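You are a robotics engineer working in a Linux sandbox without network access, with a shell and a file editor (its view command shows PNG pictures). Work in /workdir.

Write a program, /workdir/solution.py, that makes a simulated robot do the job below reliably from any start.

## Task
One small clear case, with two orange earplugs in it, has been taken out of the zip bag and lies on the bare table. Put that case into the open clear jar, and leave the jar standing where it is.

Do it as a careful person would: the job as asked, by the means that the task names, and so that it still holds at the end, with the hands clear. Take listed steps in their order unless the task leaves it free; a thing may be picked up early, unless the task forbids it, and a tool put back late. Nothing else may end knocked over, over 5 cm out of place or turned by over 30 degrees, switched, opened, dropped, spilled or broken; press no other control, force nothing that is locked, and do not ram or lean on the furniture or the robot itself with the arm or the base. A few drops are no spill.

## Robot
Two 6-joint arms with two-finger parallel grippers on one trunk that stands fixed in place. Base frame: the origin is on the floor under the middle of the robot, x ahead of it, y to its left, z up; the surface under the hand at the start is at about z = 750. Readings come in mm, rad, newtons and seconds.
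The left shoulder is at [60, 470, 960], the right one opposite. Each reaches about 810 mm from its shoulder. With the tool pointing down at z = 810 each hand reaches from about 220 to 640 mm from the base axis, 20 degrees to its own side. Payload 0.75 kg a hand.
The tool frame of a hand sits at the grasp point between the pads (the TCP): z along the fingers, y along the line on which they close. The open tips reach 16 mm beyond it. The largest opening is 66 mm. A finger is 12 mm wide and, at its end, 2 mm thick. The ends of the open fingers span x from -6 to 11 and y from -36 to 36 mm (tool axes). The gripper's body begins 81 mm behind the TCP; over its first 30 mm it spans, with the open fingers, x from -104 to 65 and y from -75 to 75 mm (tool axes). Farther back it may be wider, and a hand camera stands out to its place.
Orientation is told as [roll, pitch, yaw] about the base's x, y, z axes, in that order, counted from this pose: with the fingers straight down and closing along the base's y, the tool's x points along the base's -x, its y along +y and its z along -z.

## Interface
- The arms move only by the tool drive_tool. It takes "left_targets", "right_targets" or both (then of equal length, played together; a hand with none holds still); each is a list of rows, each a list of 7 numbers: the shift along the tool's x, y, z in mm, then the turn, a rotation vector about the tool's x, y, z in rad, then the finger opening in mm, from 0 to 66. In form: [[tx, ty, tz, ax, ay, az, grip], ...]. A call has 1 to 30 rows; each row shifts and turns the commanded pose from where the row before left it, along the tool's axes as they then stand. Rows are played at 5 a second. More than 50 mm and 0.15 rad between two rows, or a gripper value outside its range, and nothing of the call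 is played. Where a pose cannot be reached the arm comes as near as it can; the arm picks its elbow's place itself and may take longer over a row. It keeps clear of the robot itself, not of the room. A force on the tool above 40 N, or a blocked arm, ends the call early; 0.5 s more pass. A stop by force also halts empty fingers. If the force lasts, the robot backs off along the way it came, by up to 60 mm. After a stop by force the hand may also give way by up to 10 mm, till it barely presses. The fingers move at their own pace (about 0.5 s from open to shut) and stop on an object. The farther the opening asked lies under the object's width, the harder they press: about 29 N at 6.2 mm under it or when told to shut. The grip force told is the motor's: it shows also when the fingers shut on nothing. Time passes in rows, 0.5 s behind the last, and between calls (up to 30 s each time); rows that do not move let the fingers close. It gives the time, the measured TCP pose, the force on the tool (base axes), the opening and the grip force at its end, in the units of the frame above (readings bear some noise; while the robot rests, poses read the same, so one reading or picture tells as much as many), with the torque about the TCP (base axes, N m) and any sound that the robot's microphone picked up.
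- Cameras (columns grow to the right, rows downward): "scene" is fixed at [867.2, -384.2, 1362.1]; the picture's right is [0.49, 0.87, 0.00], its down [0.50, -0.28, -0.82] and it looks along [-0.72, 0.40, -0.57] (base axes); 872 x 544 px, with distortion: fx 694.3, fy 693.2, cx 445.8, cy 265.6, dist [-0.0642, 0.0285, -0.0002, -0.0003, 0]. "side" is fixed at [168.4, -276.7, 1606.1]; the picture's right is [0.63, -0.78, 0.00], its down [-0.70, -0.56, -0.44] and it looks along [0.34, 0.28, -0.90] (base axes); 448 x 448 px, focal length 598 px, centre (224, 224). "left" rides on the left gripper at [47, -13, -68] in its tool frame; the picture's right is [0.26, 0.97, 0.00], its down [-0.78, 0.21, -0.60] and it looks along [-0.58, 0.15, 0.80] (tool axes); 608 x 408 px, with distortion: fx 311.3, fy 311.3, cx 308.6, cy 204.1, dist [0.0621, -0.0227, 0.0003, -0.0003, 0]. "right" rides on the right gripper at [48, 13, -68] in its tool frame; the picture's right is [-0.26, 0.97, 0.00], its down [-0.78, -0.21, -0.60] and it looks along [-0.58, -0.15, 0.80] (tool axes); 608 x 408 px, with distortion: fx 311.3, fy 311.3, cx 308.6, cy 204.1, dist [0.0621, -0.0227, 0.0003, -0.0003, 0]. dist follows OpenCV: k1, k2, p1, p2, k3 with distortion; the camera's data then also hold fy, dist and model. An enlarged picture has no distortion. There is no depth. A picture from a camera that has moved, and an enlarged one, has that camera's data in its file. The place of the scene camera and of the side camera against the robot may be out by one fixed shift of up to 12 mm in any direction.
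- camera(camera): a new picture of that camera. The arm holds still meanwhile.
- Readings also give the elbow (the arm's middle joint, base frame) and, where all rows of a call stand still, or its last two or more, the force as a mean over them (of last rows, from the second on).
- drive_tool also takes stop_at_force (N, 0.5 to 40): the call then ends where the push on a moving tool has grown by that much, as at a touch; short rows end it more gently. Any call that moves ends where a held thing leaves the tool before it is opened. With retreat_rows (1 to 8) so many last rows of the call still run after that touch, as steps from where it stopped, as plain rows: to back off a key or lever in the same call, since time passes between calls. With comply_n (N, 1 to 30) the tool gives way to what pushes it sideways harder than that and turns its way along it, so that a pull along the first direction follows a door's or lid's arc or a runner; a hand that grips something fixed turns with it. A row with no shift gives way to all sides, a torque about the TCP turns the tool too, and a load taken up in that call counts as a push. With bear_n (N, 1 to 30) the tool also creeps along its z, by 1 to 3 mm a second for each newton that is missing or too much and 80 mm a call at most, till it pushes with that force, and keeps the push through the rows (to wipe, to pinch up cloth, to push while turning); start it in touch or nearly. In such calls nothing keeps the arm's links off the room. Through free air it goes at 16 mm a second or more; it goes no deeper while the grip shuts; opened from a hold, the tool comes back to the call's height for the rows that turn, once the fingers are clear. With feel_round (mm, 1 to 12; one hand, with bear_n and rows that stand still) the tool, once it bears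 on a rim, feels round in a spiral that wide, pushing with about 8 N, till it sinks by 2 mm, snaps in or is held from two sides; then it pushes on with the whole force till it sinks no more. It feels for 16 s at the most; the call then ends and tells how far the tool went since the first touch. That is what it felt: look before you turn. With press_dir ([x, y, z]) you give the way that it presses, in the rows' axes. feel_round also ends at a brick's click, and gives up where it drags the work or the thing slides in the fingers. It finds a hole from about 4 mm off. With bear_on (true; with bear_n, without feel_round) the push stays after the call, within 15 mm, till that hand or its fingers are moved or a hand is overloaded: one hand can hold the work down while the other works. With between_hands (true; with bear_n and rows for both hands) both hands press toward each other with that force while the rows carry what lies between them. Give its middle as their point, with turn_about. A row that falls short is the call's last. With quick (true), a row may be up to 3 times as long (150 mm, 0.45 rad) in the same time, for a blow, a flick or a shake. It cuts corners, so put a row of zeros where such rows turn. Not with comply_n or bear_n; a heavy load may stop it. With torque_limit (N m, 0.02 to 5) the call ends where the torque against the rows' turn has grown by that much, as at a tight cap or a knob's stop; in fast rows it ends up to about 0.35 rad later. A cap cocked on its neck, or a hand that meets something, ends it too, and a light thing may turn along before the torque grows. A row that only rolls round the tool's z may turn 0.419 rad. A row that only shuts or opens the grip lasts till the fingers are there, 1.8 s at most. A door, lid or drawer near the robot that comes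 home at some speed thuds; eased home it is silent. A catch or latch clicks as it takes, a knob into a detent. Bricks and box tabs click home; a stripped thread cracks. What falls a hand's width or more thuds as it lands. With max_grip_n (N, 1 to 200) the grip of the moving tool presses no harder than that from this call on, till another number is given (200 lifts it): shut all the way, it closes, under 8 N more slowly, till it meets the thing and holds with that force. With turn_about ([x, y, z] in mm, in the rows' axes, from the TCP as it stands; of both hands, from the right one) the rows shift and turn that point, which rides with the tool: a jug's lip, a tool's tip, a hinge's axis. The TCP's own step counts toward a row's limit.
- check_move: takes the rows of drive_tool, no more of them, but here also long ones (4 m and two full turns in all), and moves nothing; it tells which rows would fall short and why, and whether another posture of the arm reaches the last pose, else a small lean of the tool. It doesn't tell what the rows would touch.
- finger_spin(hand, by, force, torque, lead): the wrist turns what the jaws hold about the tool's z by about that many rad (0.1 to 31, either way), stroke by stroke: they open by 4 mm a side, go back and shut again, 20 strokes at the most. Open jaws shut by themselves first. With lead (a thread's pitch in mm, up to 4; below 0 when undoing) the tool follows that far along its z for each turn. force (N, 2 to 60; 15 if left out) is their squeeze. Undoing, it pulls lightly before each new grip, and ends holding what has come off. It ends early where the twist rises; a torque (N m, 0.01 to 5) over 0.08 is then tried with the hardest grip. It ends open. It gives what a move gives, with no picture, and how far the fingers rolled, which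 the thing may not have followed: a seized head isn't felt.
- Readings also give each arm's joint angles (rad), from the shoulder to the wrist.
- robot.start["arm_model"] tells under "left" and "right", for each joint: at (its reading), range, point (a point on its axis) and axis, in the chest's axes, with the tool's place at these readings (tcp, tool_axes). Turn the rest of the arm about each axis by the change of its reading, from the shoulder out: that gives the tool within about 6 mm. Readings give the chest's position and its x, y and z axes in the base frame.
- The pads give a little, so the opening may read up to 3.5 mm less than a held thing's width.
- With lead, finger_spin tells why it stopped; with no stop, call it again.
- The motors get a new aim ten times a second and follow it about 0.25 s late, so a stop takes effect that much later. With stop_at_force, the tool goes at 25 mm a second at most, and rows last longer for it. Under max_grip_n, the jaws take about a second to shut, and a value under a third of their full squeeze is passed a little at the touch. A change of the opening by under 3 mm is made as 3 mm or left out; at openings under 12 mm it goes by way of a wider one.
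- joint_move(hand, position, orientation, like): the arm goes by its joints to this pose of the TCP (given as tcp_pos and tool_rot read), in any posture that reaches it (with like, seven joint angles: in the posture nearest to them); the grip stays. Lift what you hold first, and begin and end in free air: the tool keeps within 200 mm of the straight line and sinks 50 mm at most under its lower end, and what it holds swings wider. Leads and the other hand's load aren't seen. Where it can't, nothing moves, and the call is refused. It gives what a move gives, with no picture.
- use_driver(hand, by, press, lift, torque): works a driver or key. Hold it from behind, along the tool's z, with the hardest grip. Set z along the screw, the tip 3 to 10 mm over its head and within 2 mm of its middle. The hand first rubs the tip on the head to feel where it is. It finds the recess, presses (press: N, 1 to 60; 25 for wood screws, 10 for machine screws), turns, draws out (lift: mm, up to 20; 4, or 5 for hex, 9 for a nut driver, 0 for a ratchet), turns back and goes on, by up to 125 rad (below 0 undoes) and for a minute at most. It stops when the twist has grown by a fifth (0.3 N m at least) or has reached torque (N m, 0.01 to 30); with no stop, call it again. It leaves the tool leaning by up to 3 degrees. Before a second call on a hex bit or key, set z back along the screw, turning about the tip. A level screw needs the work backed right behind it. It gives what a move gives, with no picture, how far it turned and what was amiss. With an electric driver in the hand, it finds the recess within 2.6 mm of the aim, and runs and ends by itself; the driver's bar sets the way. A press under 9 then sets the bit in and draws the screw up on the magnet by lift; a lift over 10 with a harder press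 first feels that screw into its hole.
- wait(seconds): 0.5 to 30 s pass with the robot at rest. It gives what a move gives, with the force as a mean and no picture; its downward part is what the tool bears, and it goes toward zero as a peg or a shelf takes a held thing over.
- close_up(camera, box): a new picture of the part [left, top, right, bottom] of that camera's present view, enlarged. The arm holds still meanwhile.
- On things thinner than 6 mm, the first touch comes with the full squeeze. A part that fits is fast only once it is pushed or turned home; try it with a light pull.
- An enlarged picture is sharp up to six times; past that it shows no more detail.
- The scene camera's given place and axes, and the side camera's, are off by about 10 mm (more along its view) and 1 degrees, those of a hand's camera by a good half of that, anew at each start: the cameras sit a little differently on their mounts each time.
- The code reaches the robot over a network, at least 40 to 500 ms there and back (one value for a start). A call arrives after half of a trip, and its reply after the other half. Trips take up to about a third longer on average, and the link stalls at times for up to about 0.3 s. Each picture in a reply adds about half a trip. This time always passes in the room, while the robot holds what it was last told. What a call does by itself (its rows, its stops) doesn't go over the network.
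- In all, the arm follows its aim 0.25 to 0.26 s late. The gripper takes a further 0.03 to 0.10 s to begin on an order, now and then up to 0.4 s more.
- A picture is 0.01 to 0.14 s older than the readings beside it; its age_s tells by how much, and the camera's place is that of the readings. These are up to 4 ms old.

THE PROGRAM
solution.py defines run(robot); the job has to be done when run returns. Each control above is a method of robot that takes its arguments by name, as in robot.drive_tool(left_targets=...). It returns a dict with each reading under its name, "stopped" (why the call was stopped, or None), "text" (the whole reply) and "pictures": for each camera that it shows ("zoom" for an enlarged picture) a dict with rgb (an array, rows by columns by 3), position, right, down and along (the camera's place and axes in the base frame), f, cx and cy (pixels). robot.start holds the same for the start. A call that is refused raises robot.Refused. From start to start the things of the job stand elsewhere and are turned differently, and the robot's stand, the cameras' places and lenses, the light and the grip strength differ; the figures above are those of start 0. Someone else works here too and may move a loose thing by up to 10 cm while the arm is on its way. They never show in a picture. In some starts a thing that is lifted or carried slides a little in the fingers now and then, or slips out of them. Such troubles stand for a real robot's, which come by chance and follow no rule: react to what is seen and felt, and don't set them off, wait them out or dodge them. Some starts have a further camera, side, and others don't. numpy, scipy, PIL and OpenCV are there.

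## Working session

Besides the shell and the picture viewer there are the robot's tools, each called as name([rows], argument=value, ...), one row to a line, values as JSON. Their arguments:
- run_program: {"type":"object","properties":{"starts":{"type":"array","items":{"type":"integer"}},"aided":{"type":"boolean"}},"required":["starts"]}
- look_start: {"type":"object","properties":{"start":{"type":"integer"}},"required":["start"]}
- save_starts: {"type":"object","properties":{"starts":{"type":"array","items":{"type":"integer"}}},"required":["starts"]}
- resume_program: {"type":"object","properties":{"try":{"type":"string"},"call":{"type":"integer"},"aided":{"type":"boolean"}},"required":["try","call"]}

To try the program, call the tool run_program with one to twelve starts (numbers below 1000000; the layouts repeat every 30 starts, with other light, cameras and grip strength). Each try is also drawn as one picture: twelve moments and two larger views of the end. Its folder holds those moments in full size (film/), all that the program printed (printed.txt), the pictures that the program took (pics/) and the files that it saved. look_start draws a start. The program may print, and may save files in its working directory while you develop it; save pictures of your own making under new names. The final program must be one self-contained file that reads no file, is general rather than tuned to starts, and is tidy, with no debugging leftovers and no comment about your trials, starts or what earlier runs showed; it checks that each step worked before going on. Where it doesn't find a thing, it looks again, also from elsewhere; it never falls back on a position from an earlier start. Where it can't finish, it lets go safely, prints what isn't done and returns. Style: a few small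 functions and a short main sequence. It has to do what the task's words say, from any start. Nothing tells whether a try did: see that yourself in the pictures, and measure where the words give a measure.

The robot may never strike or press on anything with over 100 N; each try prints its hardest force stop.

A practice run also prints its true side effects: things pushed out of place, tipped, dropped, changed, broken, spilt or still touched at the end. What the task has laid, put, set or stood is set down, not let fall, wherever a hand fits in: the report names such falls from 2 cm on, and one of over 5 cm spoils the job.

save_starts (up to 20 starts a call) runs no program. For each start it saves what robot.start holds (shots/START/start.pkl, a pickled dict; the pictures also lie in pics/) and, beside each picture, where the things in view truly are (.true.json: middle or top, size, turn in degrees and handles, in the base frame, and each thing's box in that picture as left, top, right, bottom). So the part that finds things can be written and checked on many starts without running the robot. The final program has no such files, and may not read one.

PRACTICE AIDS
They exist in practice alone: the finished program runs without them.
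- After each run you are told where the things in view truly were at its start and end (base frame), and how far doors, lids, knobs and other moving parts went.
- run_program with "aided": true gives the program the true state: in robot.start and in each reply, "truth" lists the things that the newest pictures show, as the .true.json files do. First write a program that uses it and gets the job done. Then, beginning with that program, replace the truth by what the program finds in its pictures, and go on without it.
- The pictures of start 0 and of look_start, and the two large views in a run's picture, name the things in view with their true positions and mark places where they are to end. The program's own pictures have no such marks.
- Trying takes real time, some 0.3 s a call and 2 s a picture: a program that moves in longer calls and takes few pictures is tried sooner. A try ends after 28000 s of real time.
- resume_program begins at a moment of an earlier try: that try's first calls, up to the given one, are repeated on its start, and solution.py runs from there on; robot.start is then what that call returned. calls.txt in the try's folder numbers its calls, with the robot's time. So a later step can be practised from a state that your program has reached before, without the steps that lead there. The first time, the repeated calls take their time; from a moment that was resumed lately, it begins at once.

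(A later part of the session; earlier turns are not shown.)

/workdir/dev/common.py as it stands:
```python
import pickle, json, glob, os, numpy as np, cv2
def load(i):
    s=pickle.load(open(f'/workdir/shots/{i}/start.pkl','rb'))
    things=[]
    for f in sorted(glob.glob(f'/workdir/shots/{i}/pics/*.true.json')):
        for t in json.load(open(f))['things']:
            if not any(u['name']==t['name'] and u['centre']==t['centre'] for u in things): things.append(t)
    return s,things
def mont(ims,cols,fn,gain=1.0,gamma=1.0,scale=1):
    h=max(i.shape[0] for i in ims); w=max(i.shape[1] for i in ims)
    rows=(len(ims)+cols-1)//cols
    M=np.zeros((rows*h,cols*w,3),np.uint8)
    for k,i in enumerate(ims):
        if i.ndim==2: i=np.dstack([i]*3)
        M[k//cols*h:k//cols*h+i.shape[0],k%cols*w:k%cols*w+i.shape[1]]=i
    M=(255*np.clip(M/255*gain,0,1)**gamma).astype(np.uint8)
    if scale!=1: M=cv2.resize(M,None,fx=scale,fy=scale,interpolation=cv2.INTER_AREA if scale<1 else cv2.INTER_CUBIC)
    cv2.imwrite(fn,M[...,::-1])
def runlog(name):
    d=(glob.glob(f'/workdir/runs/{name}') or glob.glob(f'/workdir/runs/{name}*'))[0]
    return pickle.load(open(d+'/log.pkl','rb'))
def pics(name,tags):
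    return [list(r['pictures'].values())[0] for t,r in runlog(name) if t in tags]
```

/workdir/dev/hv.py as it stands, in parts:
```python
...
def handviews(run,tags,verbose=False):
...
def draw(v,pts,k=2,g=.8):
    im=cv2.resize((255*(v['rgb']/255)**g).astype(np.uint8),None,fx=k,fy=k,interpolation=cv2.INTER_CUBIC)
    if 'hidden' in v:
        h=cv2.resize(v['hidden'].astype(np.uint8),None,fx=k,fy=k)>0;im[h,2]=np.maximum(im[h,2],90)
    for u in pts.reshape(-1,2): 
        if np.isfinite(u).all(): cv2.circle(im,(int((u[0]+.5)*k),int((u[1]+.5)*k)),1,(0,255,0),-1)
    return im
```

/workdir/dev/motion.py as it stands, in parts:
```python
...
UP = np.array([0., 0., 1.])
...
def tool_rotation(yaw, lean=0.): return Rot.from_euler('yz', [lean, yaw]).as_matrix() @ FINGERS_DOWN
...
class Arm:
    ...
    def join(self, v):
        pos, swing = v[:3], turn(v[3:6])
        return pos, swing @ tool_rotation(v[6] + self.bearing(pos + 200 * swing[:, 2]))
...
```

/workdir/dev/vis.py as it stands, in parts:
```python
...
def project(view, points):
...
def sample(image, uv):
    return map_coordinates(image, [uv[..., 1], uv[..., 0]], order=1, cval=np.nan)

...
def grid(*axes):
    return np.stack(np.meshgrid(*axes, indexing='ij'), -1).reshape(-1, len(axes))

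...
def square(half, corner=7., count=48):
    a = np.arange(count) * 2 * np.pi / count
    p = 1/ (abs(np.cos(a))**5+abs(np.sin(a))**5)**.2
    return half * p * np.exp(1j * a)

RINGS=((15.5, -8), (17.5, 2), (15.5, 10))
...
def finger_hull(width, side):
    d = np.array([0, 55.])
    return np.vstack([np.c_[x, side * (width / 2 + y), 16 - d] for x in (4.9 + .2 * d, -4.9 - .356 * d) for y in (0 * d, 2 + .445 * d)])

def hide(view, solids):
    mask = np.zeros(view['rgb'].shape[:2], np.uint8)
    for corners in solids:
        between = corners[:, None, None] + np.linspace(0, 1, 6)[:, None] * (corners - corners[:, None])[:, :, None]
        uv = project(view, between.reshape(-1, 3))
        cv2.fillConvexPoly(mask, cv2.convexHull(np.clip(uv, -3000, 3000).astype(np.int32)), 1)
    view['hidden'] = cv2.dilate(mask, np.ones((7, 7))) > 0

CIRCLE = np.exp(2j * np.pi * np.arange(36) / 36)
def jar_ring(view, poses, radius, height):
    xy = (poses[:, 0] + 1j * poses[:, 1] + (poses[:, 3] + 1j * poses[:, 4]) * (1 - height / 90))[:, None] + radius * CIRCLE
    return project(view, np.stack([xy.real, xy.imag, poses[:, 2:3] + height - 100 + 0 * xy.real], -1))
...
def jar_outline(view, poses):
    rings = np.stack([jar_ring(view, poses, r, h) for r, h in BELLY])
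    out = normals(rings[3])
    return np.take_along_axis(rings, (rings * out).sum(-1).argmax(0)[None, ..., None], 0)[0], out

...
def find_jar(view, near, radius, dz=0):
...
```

View /workdir/dev/m.png

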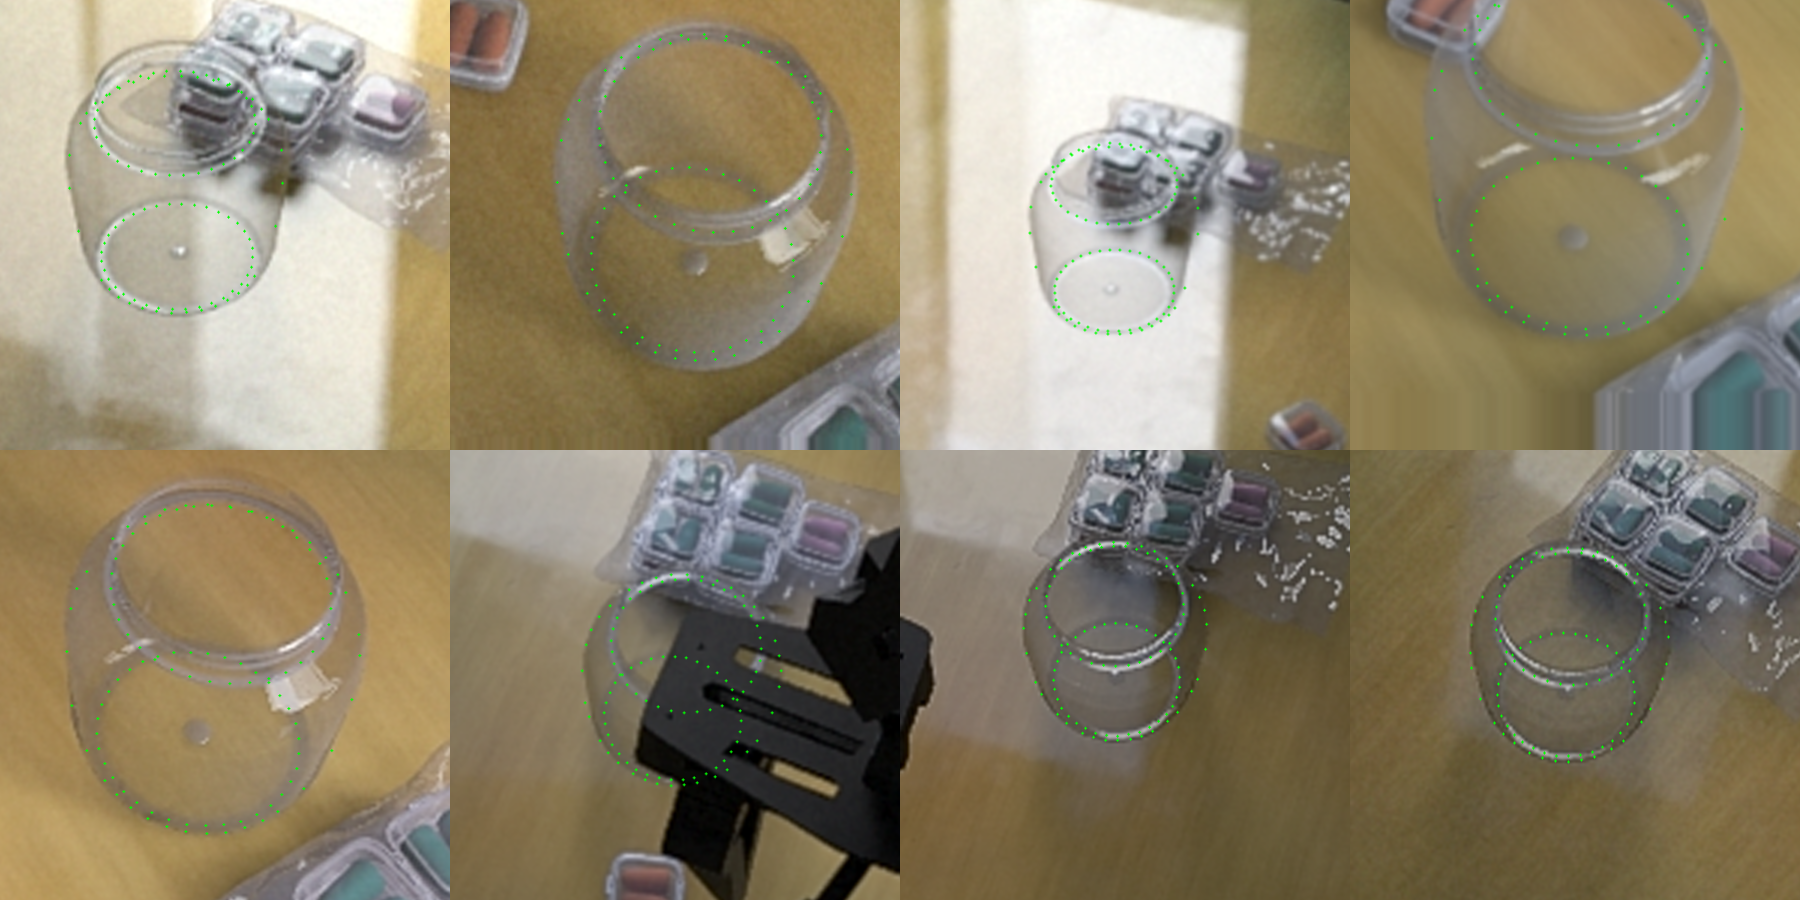

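```bash
cd /workdir/dev; cat > t9.py <<'E'
from hv import *
import time
ims=[]
for run in (19,24,29,15,1):
    for t,v,T,R,w,tr in handviews(f'007_start{run}',('j0','j1','j3')):
        J=np.array([x for x in tr if x['name']=='knobbed jar'][0]['centre'])
        box=grid([-19,19],[-19,19],[3,24])
        hide(v,[finger_hull(w,s)@R.T+T for s in(-1,1)]+[box@R.T+T])
        t0=time.time()
        r=find_jar(v,np.r_[J[:2],850.],60,20)
        if not r: print(run,t,'none');ims.append(v['rgb'][:300,110:520]);continue
        p,sc,b=r[0]
        print(run,t,(p-np.r_[J[:2],850,0,0]).round(1),sc.round(2),b.round(2),[x[1].round(2) for x in r[1:]],round(time.time()-t0,1))
        p=p[None]
        pts=np.vstack([jar_ring(v,p,36.8,85.5),jar_ring(v,p,36.5,1),jar_outline(v,p)[0]])
        ims.append(draw(v,pts,1)[:300,110:520])
mont(ims,5,'m.png',scale=.95)
E
python3 t9.py
```

```text
19 j0 [ 50.4  43.8 -14.4   1.5   1. ] 0.1 [0.11 0.05 0.07 0.16] [np.float64(0.09), np.float64(0.09), np.float64(0.09)] 0.2
19 j1 [ 36.8 -18.3 -23.8   4.5   1.5] 0.09 [0.05 0.03 0.   0.27] [np.float64(0.08), np.float64(0.08), np.float64(0.08)] 0.2
19 j0 [ 41.7 -34.5  23.1  -2.5   1. ] 0.1 [0.07 0.02 0.   0.28] [np.float64(0.09), np.float64(0.08), np.float64(0.06)] 0.3
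19 j1 [ -3.1  -5.3 -18.8  -4.    4. ] 0.3 [0.3  0.28 0.35 0.28] [np.float64(0.12), np.float64(0.1), np.float64(0.07)] 0.3
19 j3 [ -3.   -7.6 -18.1  -2.5   3.5] 0.26 [0.22 0.21 0.38 0.22] [np.float64(0.09), np.float64(0.09), np.float64(0.07)] 0.3
24 j0 [ 2.1  5.8 -1.9  3.5 -0.5] 0.36 [0.36 0.35 0.45 0.29] [np.float64(0.12), np.float64(0.11), np.float64(0.07)] 0.3
24 j1 [ 1.9  5.6 -1.2  2.5 -1.5] 0.37 [0.38 0.28 0.49 0.29] [np.float64(0.12), np.float64(0.08), np.float64(0.08)] 0.3
24 j0 [ 1.7  0.8 -0.6  0.   1. ] 0.43 [0.47 0.47 0.29 0.5 ] [np.float64(0.12), np.float64(0.09), np.float64(0.04)] 0.3
24 j1 [  0.4   1.2 -10.6   6.5   6. ] 0.29 [0.3  0.31 0.15 0.41] [np.float64(0.14), np.float64(0.09), np.float64(0.04)] 0.3
24 j3 [-1.9  1.5 -1.9  7.5  4.5] 0.31 [0.38 0.08 0.1  0.55] [np.float64(0.16), np.float64(0.11), np.float64(0.09)] 0.3
29 j0 [ 8.1  4.5 13.1  3.5 -0.5] 0.11 [0.18 0.01 0.   0.17] [np.float64(0.1), np.float64(0.1), np.float64(0.08)] 0.2
29 j1 [ 38.  -11.8 -14.4   7.5   0.5] 0.11 [ 0.18 -0.05  0.    0.2 ] [np.float64(0.08), np.float64(0.08), np.float64(0.07)] 0.2
29 j0 [ -4.7   4.6 -24.4   1.    5.5] 0.21 [0.16 0.16 0.22 0.28] [np.float64(0.14), np.float64(0.13), np.float64(0.08)] 0.3
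29 j1 [ -6.8   4.3 -19.4   0.5   2. ] 0.3 [0.28 0.28 0.41 0.25] [np.float64(0.11), np.float64(0.1), np.float64(0.1)] 0.3
29 j3 [-10.1   3.6 -26.2   1.5   3.5] 0.29 [0.25 0.24 0.43 0.22] [np.float64(0.09), np.float64(0.08), np.float64(0.06)] 0.3
15 j0 [ 2.5 -3.2 -5.6  2.   6.5] 0.19 [0.32 0.16 0.   0.23] [np.float64(0.15), np.float64(0.14), np.float64(0.13)] 0.3
15 j1 [ 5.6 -2.9 -3.8 -5.5  0.5] 0.14 [0.18 0.24 0.   0.16] [np.float64(0.14), np.float64(0.13), np.float64(0.1)] 0.3
15 j0 [ -2.4 -10.  -14.4  -5.   -5.5] 0.14 [0.19 0.16 0.08 0.12] [np.float64(0.09), np.float64(0.08), np.float64(0.04)] 0.3
15 j1 [-0.9 -5.8 -4.4 -6.5 -1.5] 0.2 [0.28 0.24 0.   0.26] [np.float64(0.12), np.float64(0.12), np.float64(0.06)] 0.3
15 j3 [ -4.3  -7.  -14.4  -5.5  -0.5] 0.2 [0.22 0.19 0.08 0.3 ] [np.float64(0.09), np.float64(0.09), np.float64(0.07)] 0.3
1 j0 [ 6.9  1.1 -5.   3.  -1. ] 0.25 [0.24 0.22 0.39 0.16] [np.float64(0.12), np.float64(0.06), np.float64(0.04)] 0.3
1 j1 [ 5.8  1.7 -1.2  1.5 -5.5] 0.26 [0.25 0.15 0.41 0.18] [np.float64(0.19), np.float64(0.11), np.float64(0.08)] 0.3
1 j0 [-2.5  1.7  3.1  5.  -3. ] 0.23 [0.25 0.25 0.08 0.32] [np.float64(0.09), np.float64(0.08), np.float64(0.05)] 0.3
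1 j1 [  1.7   0.4 -25.6   5.   -7.5] 0.14 [0.08 0.08 0.   0.38] [np.float64(0.09), np.float64(0.07), np.float64(0.03)] 0.3
1 j3 [-2.4  2.7 -1.2 -4.5 -2.5] 0.21 [ 0.28 -0.14  0.    0.53] [np.float64(0.14), np.float64(0.09), np.float64(0.07)] 0.3
```

View /workdir/dev/m.png

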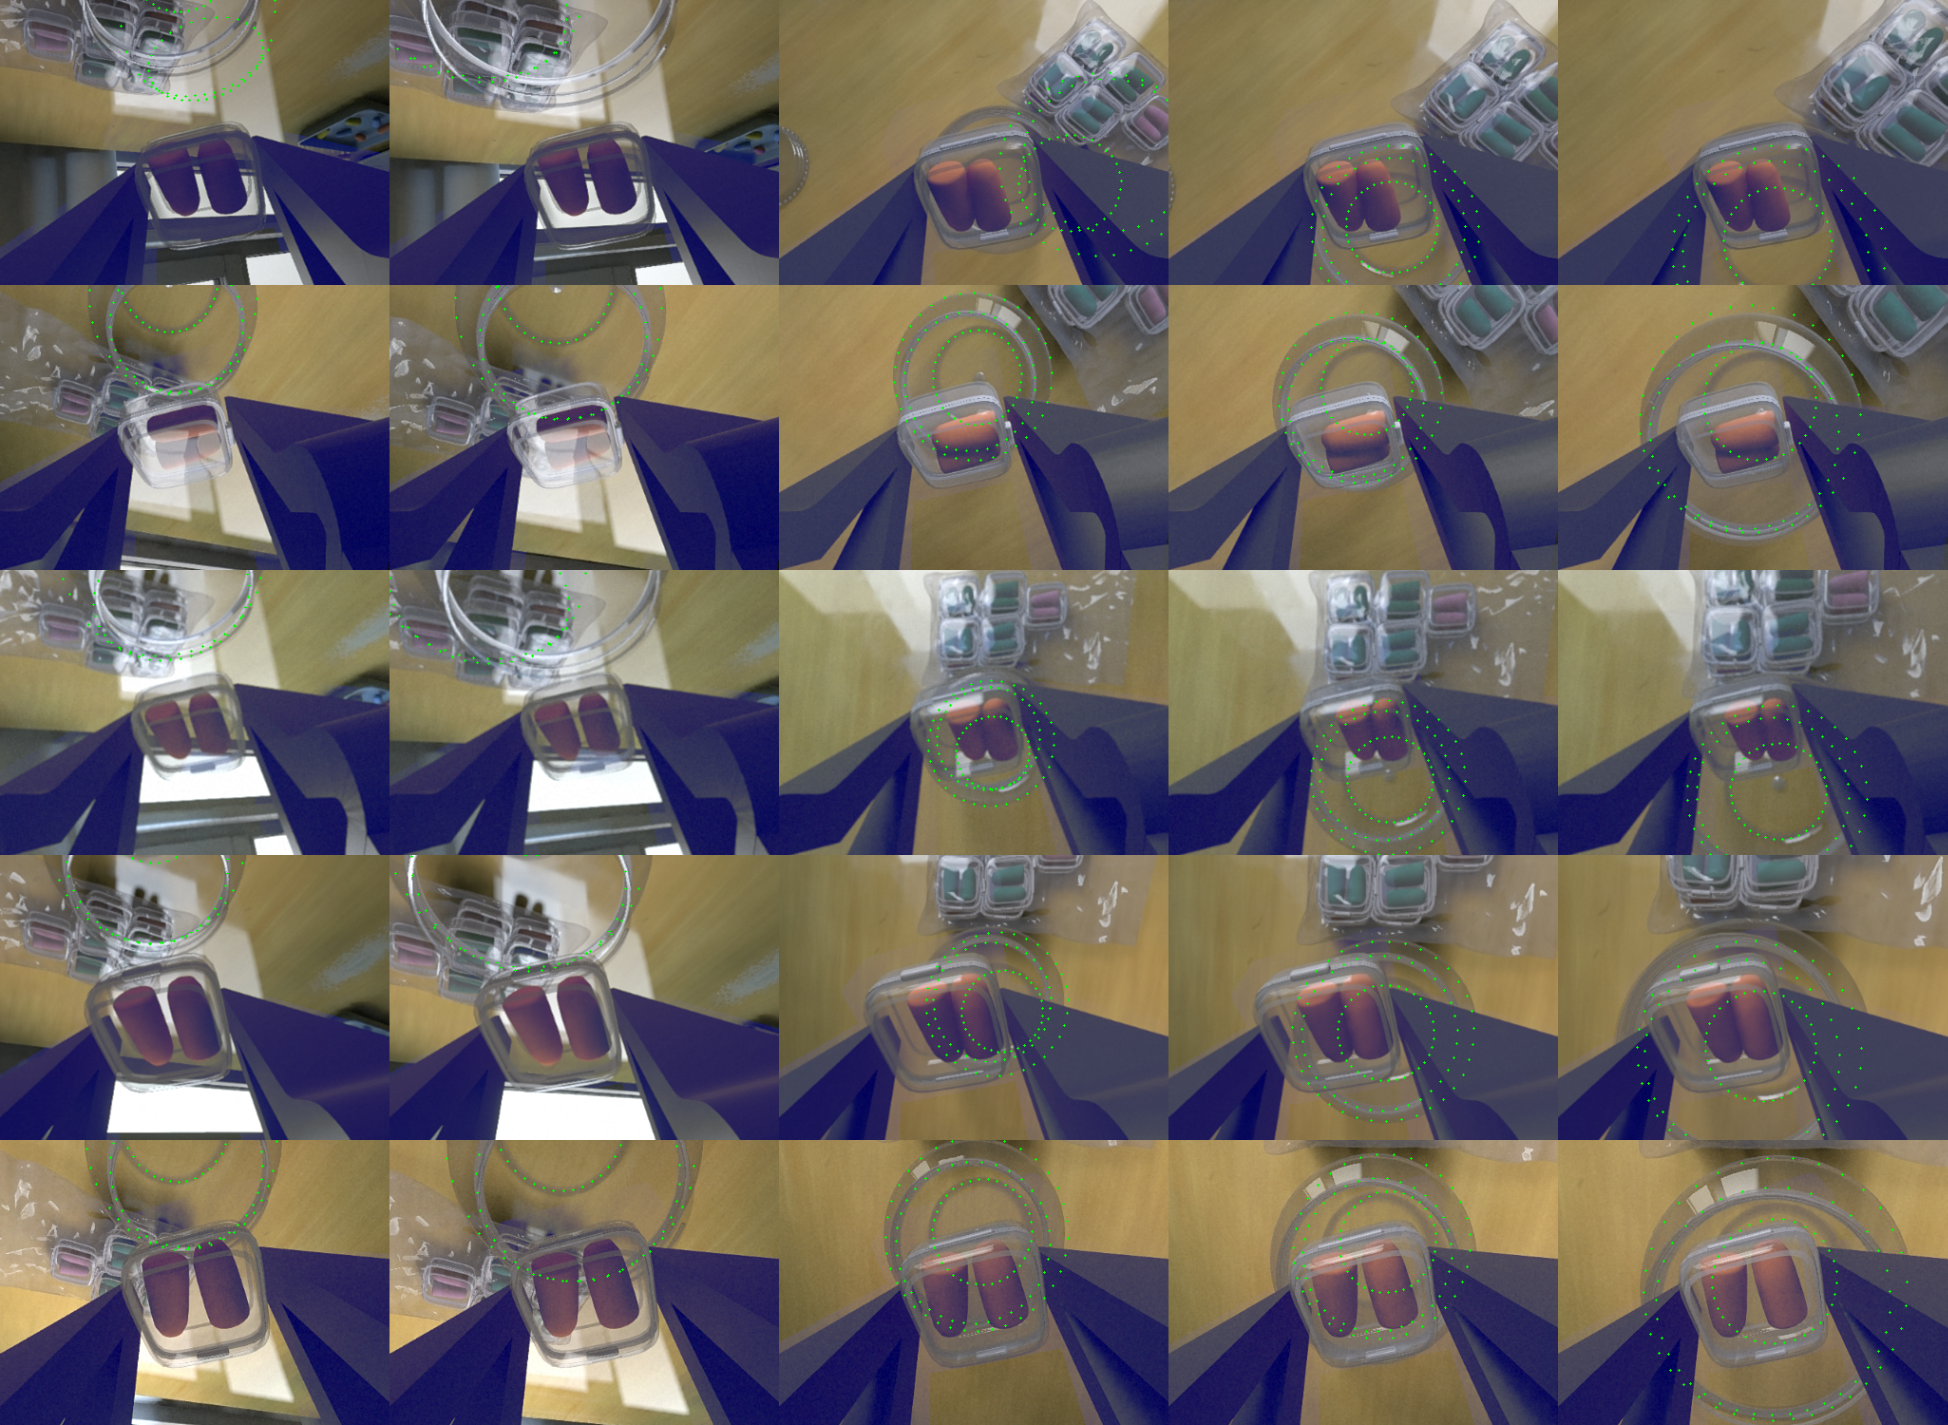

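```bash
cd /workdir/dev; cat > t10.py <<'E'
from hv import *
from motion import tool_rotation
V=[]
for run in (19,24,29,15,1):
    t,v,T,R,w,tr=handviews(f'007_start{run}',('j1',))[0]
    hide(v,[finger_hull(w,s)@R.T+T for s in(-1,1)]+[grid([-19,19],[-19,19],[3,24])@R.T+T])
    q=dict(v);q['position']=R.T@(v['position']-T)
    for k in('right','down','along'): q[k]=R.T@v[k]
    q['img']=np.where(v['hidden'],np.nan,1.);V.append(q)
np.set_printoptions(linewidth=200)
for lean in(15,40):
  Rt=tool_rotation(np.pi,np.radians(lean))
  for z in(70,100,140):
    print('lean',lean,'z',z,'down in tool',(Rt.T@-UP).round(2));ys=np.arange(-120,41,15);print('   ',ys)
    for x in range(15,-61,-15):
        row=[]
        for y in ys:
            ring=np.c_[(36.8*CIRCLE).real,(36.8*CIRCLE).imag,0*CIRCLE.real]@Rt+[x,y,z]
            row.append(min(np.isfinite(sample(q['img'],project(q,ring))).mean() for q in V))
        print(f'{x:3d}',' '.join(f'{100*r:4.0f}' for r in row))
E
python3 t10.py
```

```text
lean 15 z 70 down in tool [-0.26 -0.    0.97]
    [-120 -105  -90  -75  -60  -45  -30  -15    0   15   30]
 15   61   72   94   81   56   50   42   25   19   28   28
  0   69   78   72   58   58   56   56   42   31   31   31
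-15   67   61   56   47   42   42   39   31   39   42   44
-30   56   50   44   36   31   25    8    0    3   17   25
-45   42   39   33   28   25   19   14    8    8   22   25
-60   28   22   17   19   17   19   25   28   19   19   17
lean 15 z 100 down in tool [-0.26 -0.    0.97]
    [-120 -105  -90  -75  -60  -45  -30  -15    0   15   30]
 15   89  100   94   69   58   44   33   28   22   25   31
  0  100   94   78   67   64   61   53   33   28   36   33
-15   75   67   58   53   50   50   39   33   33   47   39
-30   61   53   47   39   36   33   19   14   14   33   36
-45   50   42   36   28   19    6    0    0    0    8   19
-60   36   33   25   17    8    0    0    0    0    0   11
lean 15 z 140 down in tool [-0.26 -0.    0.97]
    [-120 -105  -90  -75  -60  -45  -30  -15    0   15   30]
 15  100  100   78   61   50   47   36   28   31   28   28
  0  100   83   78   69   64   61   39   31   25   33   36
-15   89   75   64   64   53   50   44   42   42   47   47
-30   67   56   53   50   39   33   25   25   25   44   47
-45   53   44   39   33   19    3    0    0    0    8   25
-60   42   33   25   14    0    0    0    0    0    3   14
lean 40 z 70 down in tool [-0.64 -0.    0.77]
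    [-120 -105  -90  -75  -60  -45  -30  -15    0   15   30]
 15   64   81  100   92   75   56   47   36   31   31   31
  0   81   83   78   61   58   56   56   47   44   36   33
-15   67   67   56   47   42   42   39   25   28   39   42
-30   56   50   44   33   28   17    6    0    0   14   25
-45   39   39   33   22   22   17   17   19   19   22   25
-60   28   22   14   11   11   19   22   31   19   17   14
lean 40 z 100 down in tool [-0.64 -0.    0.77]
    [-120 -105  -90  -75  -60  -45  -30  -15    0   15   30]
 15  100  100  100   86   72   56   42   31   25   28   33
  0  100  100   86   69   67   64   53   50   36   42   39
-15   78   69   58   53   50   47   39   31   31   50   50
-30   61   53   44   36   33   25    6    0    0   14   28
-45   50   39   33   25   11    3    0    0    0    8   17
-60   33   31   22   11    6    0    0    0    0    0    8
lean 40 z 140 down in tool [-0.64 -0.    0.77]
    [-120 -105  -90  -75  -60  -45  -30  -15    0   15   30]
 15  100  100  100   81   61   53   42   33   31   33   33
  0  100   89   81   75   67   64   58   42   33   36   39
-15   92   81   67   64   56   50   44   42   42   56   64
-30   69   58   50   47   39   31   19   19   22   44   44
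-45   50   42   36   31    0    0    0    0    0    6   22
-60   39   31   19   11    0    0    0    0    0    0   14
```

```bash
cd /workdir/dev; cat > t11.py <<'E'
from hv import *
from motion import tool_rotation
print({x['centre'][2] for i in range(40) for x in load(i)[1] if x['name']=='knobbed jar'})
def dense(w):
    d=np.arange(0,70,1.)
    return np.vstack([np.c_[x, s*(w/2+y),16-d] for s in(-1,1) for x in(4.9+.2*d,-4.9-.356*d) for y in(0*d,2+np.minimum(.445*d,23))])
case=np.vstack([np.c_[square(h).real,square(h).imag,np.full(48,12-z)] for h,z in RINGS])
def gap(P):
    r=np.hypot(P[:,0],P[:,1]);z=P[:,2]
    return np.where(z>0,np.hypot(np.maximum(abs(r-35)-1,0),z),34-r).min()
for lean in(0,16,28,42):
    R=tool_rotation(np.pi,np.radians(lean))
    print('lean',lean,R[:,2].round(2))
    for h in(10,6,2,-2,-6):
        best=[]
        for o in np.arange(-4,15.):
            T=np.r_[o*np.sign(R[0,2]+1e-9),0,h]-R@[0,0,12]
            C=case@R.T+T
            best.append((min(gap(dense(40)@R.T+T),34-np.hypot(C[:,0],C[:,1]).max()),o,gap(dense(40)@R.T+T),C[:,2].min()))
        print('   centre h',h,np.round(max(best),1))
# base platform
s,t=load(4);v=s['pictures']['scene']
pts=np.array([[x,y,z] for x,z in((250,750),(250,800),(200,800)) for y in np.arange(-400,400,20)],float)
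s,t=load(0);v2=s['pictures']['scene']
mont([draw(v,project(v,pts),1,.5),draw(v2,project(v2,pts),1,.5)],2,'m.png')
E
python3 t11.py
```

```text
{800.0}
lean 0 [ 0.  0. -1.]
   centre h 10 [12.5  0.  12.9  2. ]
   centre h 6 [11.1  0.  11.1 -2. ]
   centre h 2 [ 9.3  0.   9.3 -6. ]
   centre h -2 [  7.5   1.    7.5 -10. ]
   centre h -6 [  5.8   1.    5.8 -14. ]
lean 16 [ 0.28 -0.   -0.96]
   centre h 10 [12.6  1.  12.6 -2. ]
   centre h 6 [10.8  3.  10.8 -6. ]
   centre h 2 [  8.8   4.    8.8 -10. ]
   centre h -2 [  6.9   6.    6.9 -14. ]
   centre h -6 [  4.9   7.    4.9 -18. ]
lean 28 [ 0.47 -0.   -0.88]
   centre h 10 [12.   1.  12.  -4.3]
   centre h 6 [ 9.9  4.   9.9 -8.3]
   centre h 2 [  7.7   6.    7.7 -12.3]
   centre h -2 [  5.6   9.    5.6 -16.3]
   centre h -6 [  3.4  11.    3.4 -20.3]
lean 42 [ 0.67 -0.   -0.74]
   centre h 10 [11.   3.  11.  -6.3]
   centre h 6 [  8.3   6.    8.3 -10.3]
   centre h 2 [  5.5   9.    5.5 -14.3]
   centre h -2 [  2.8  12.    2.8 -18.3]
   centre h -6 [  0.   14.    0.  -22.3]
```

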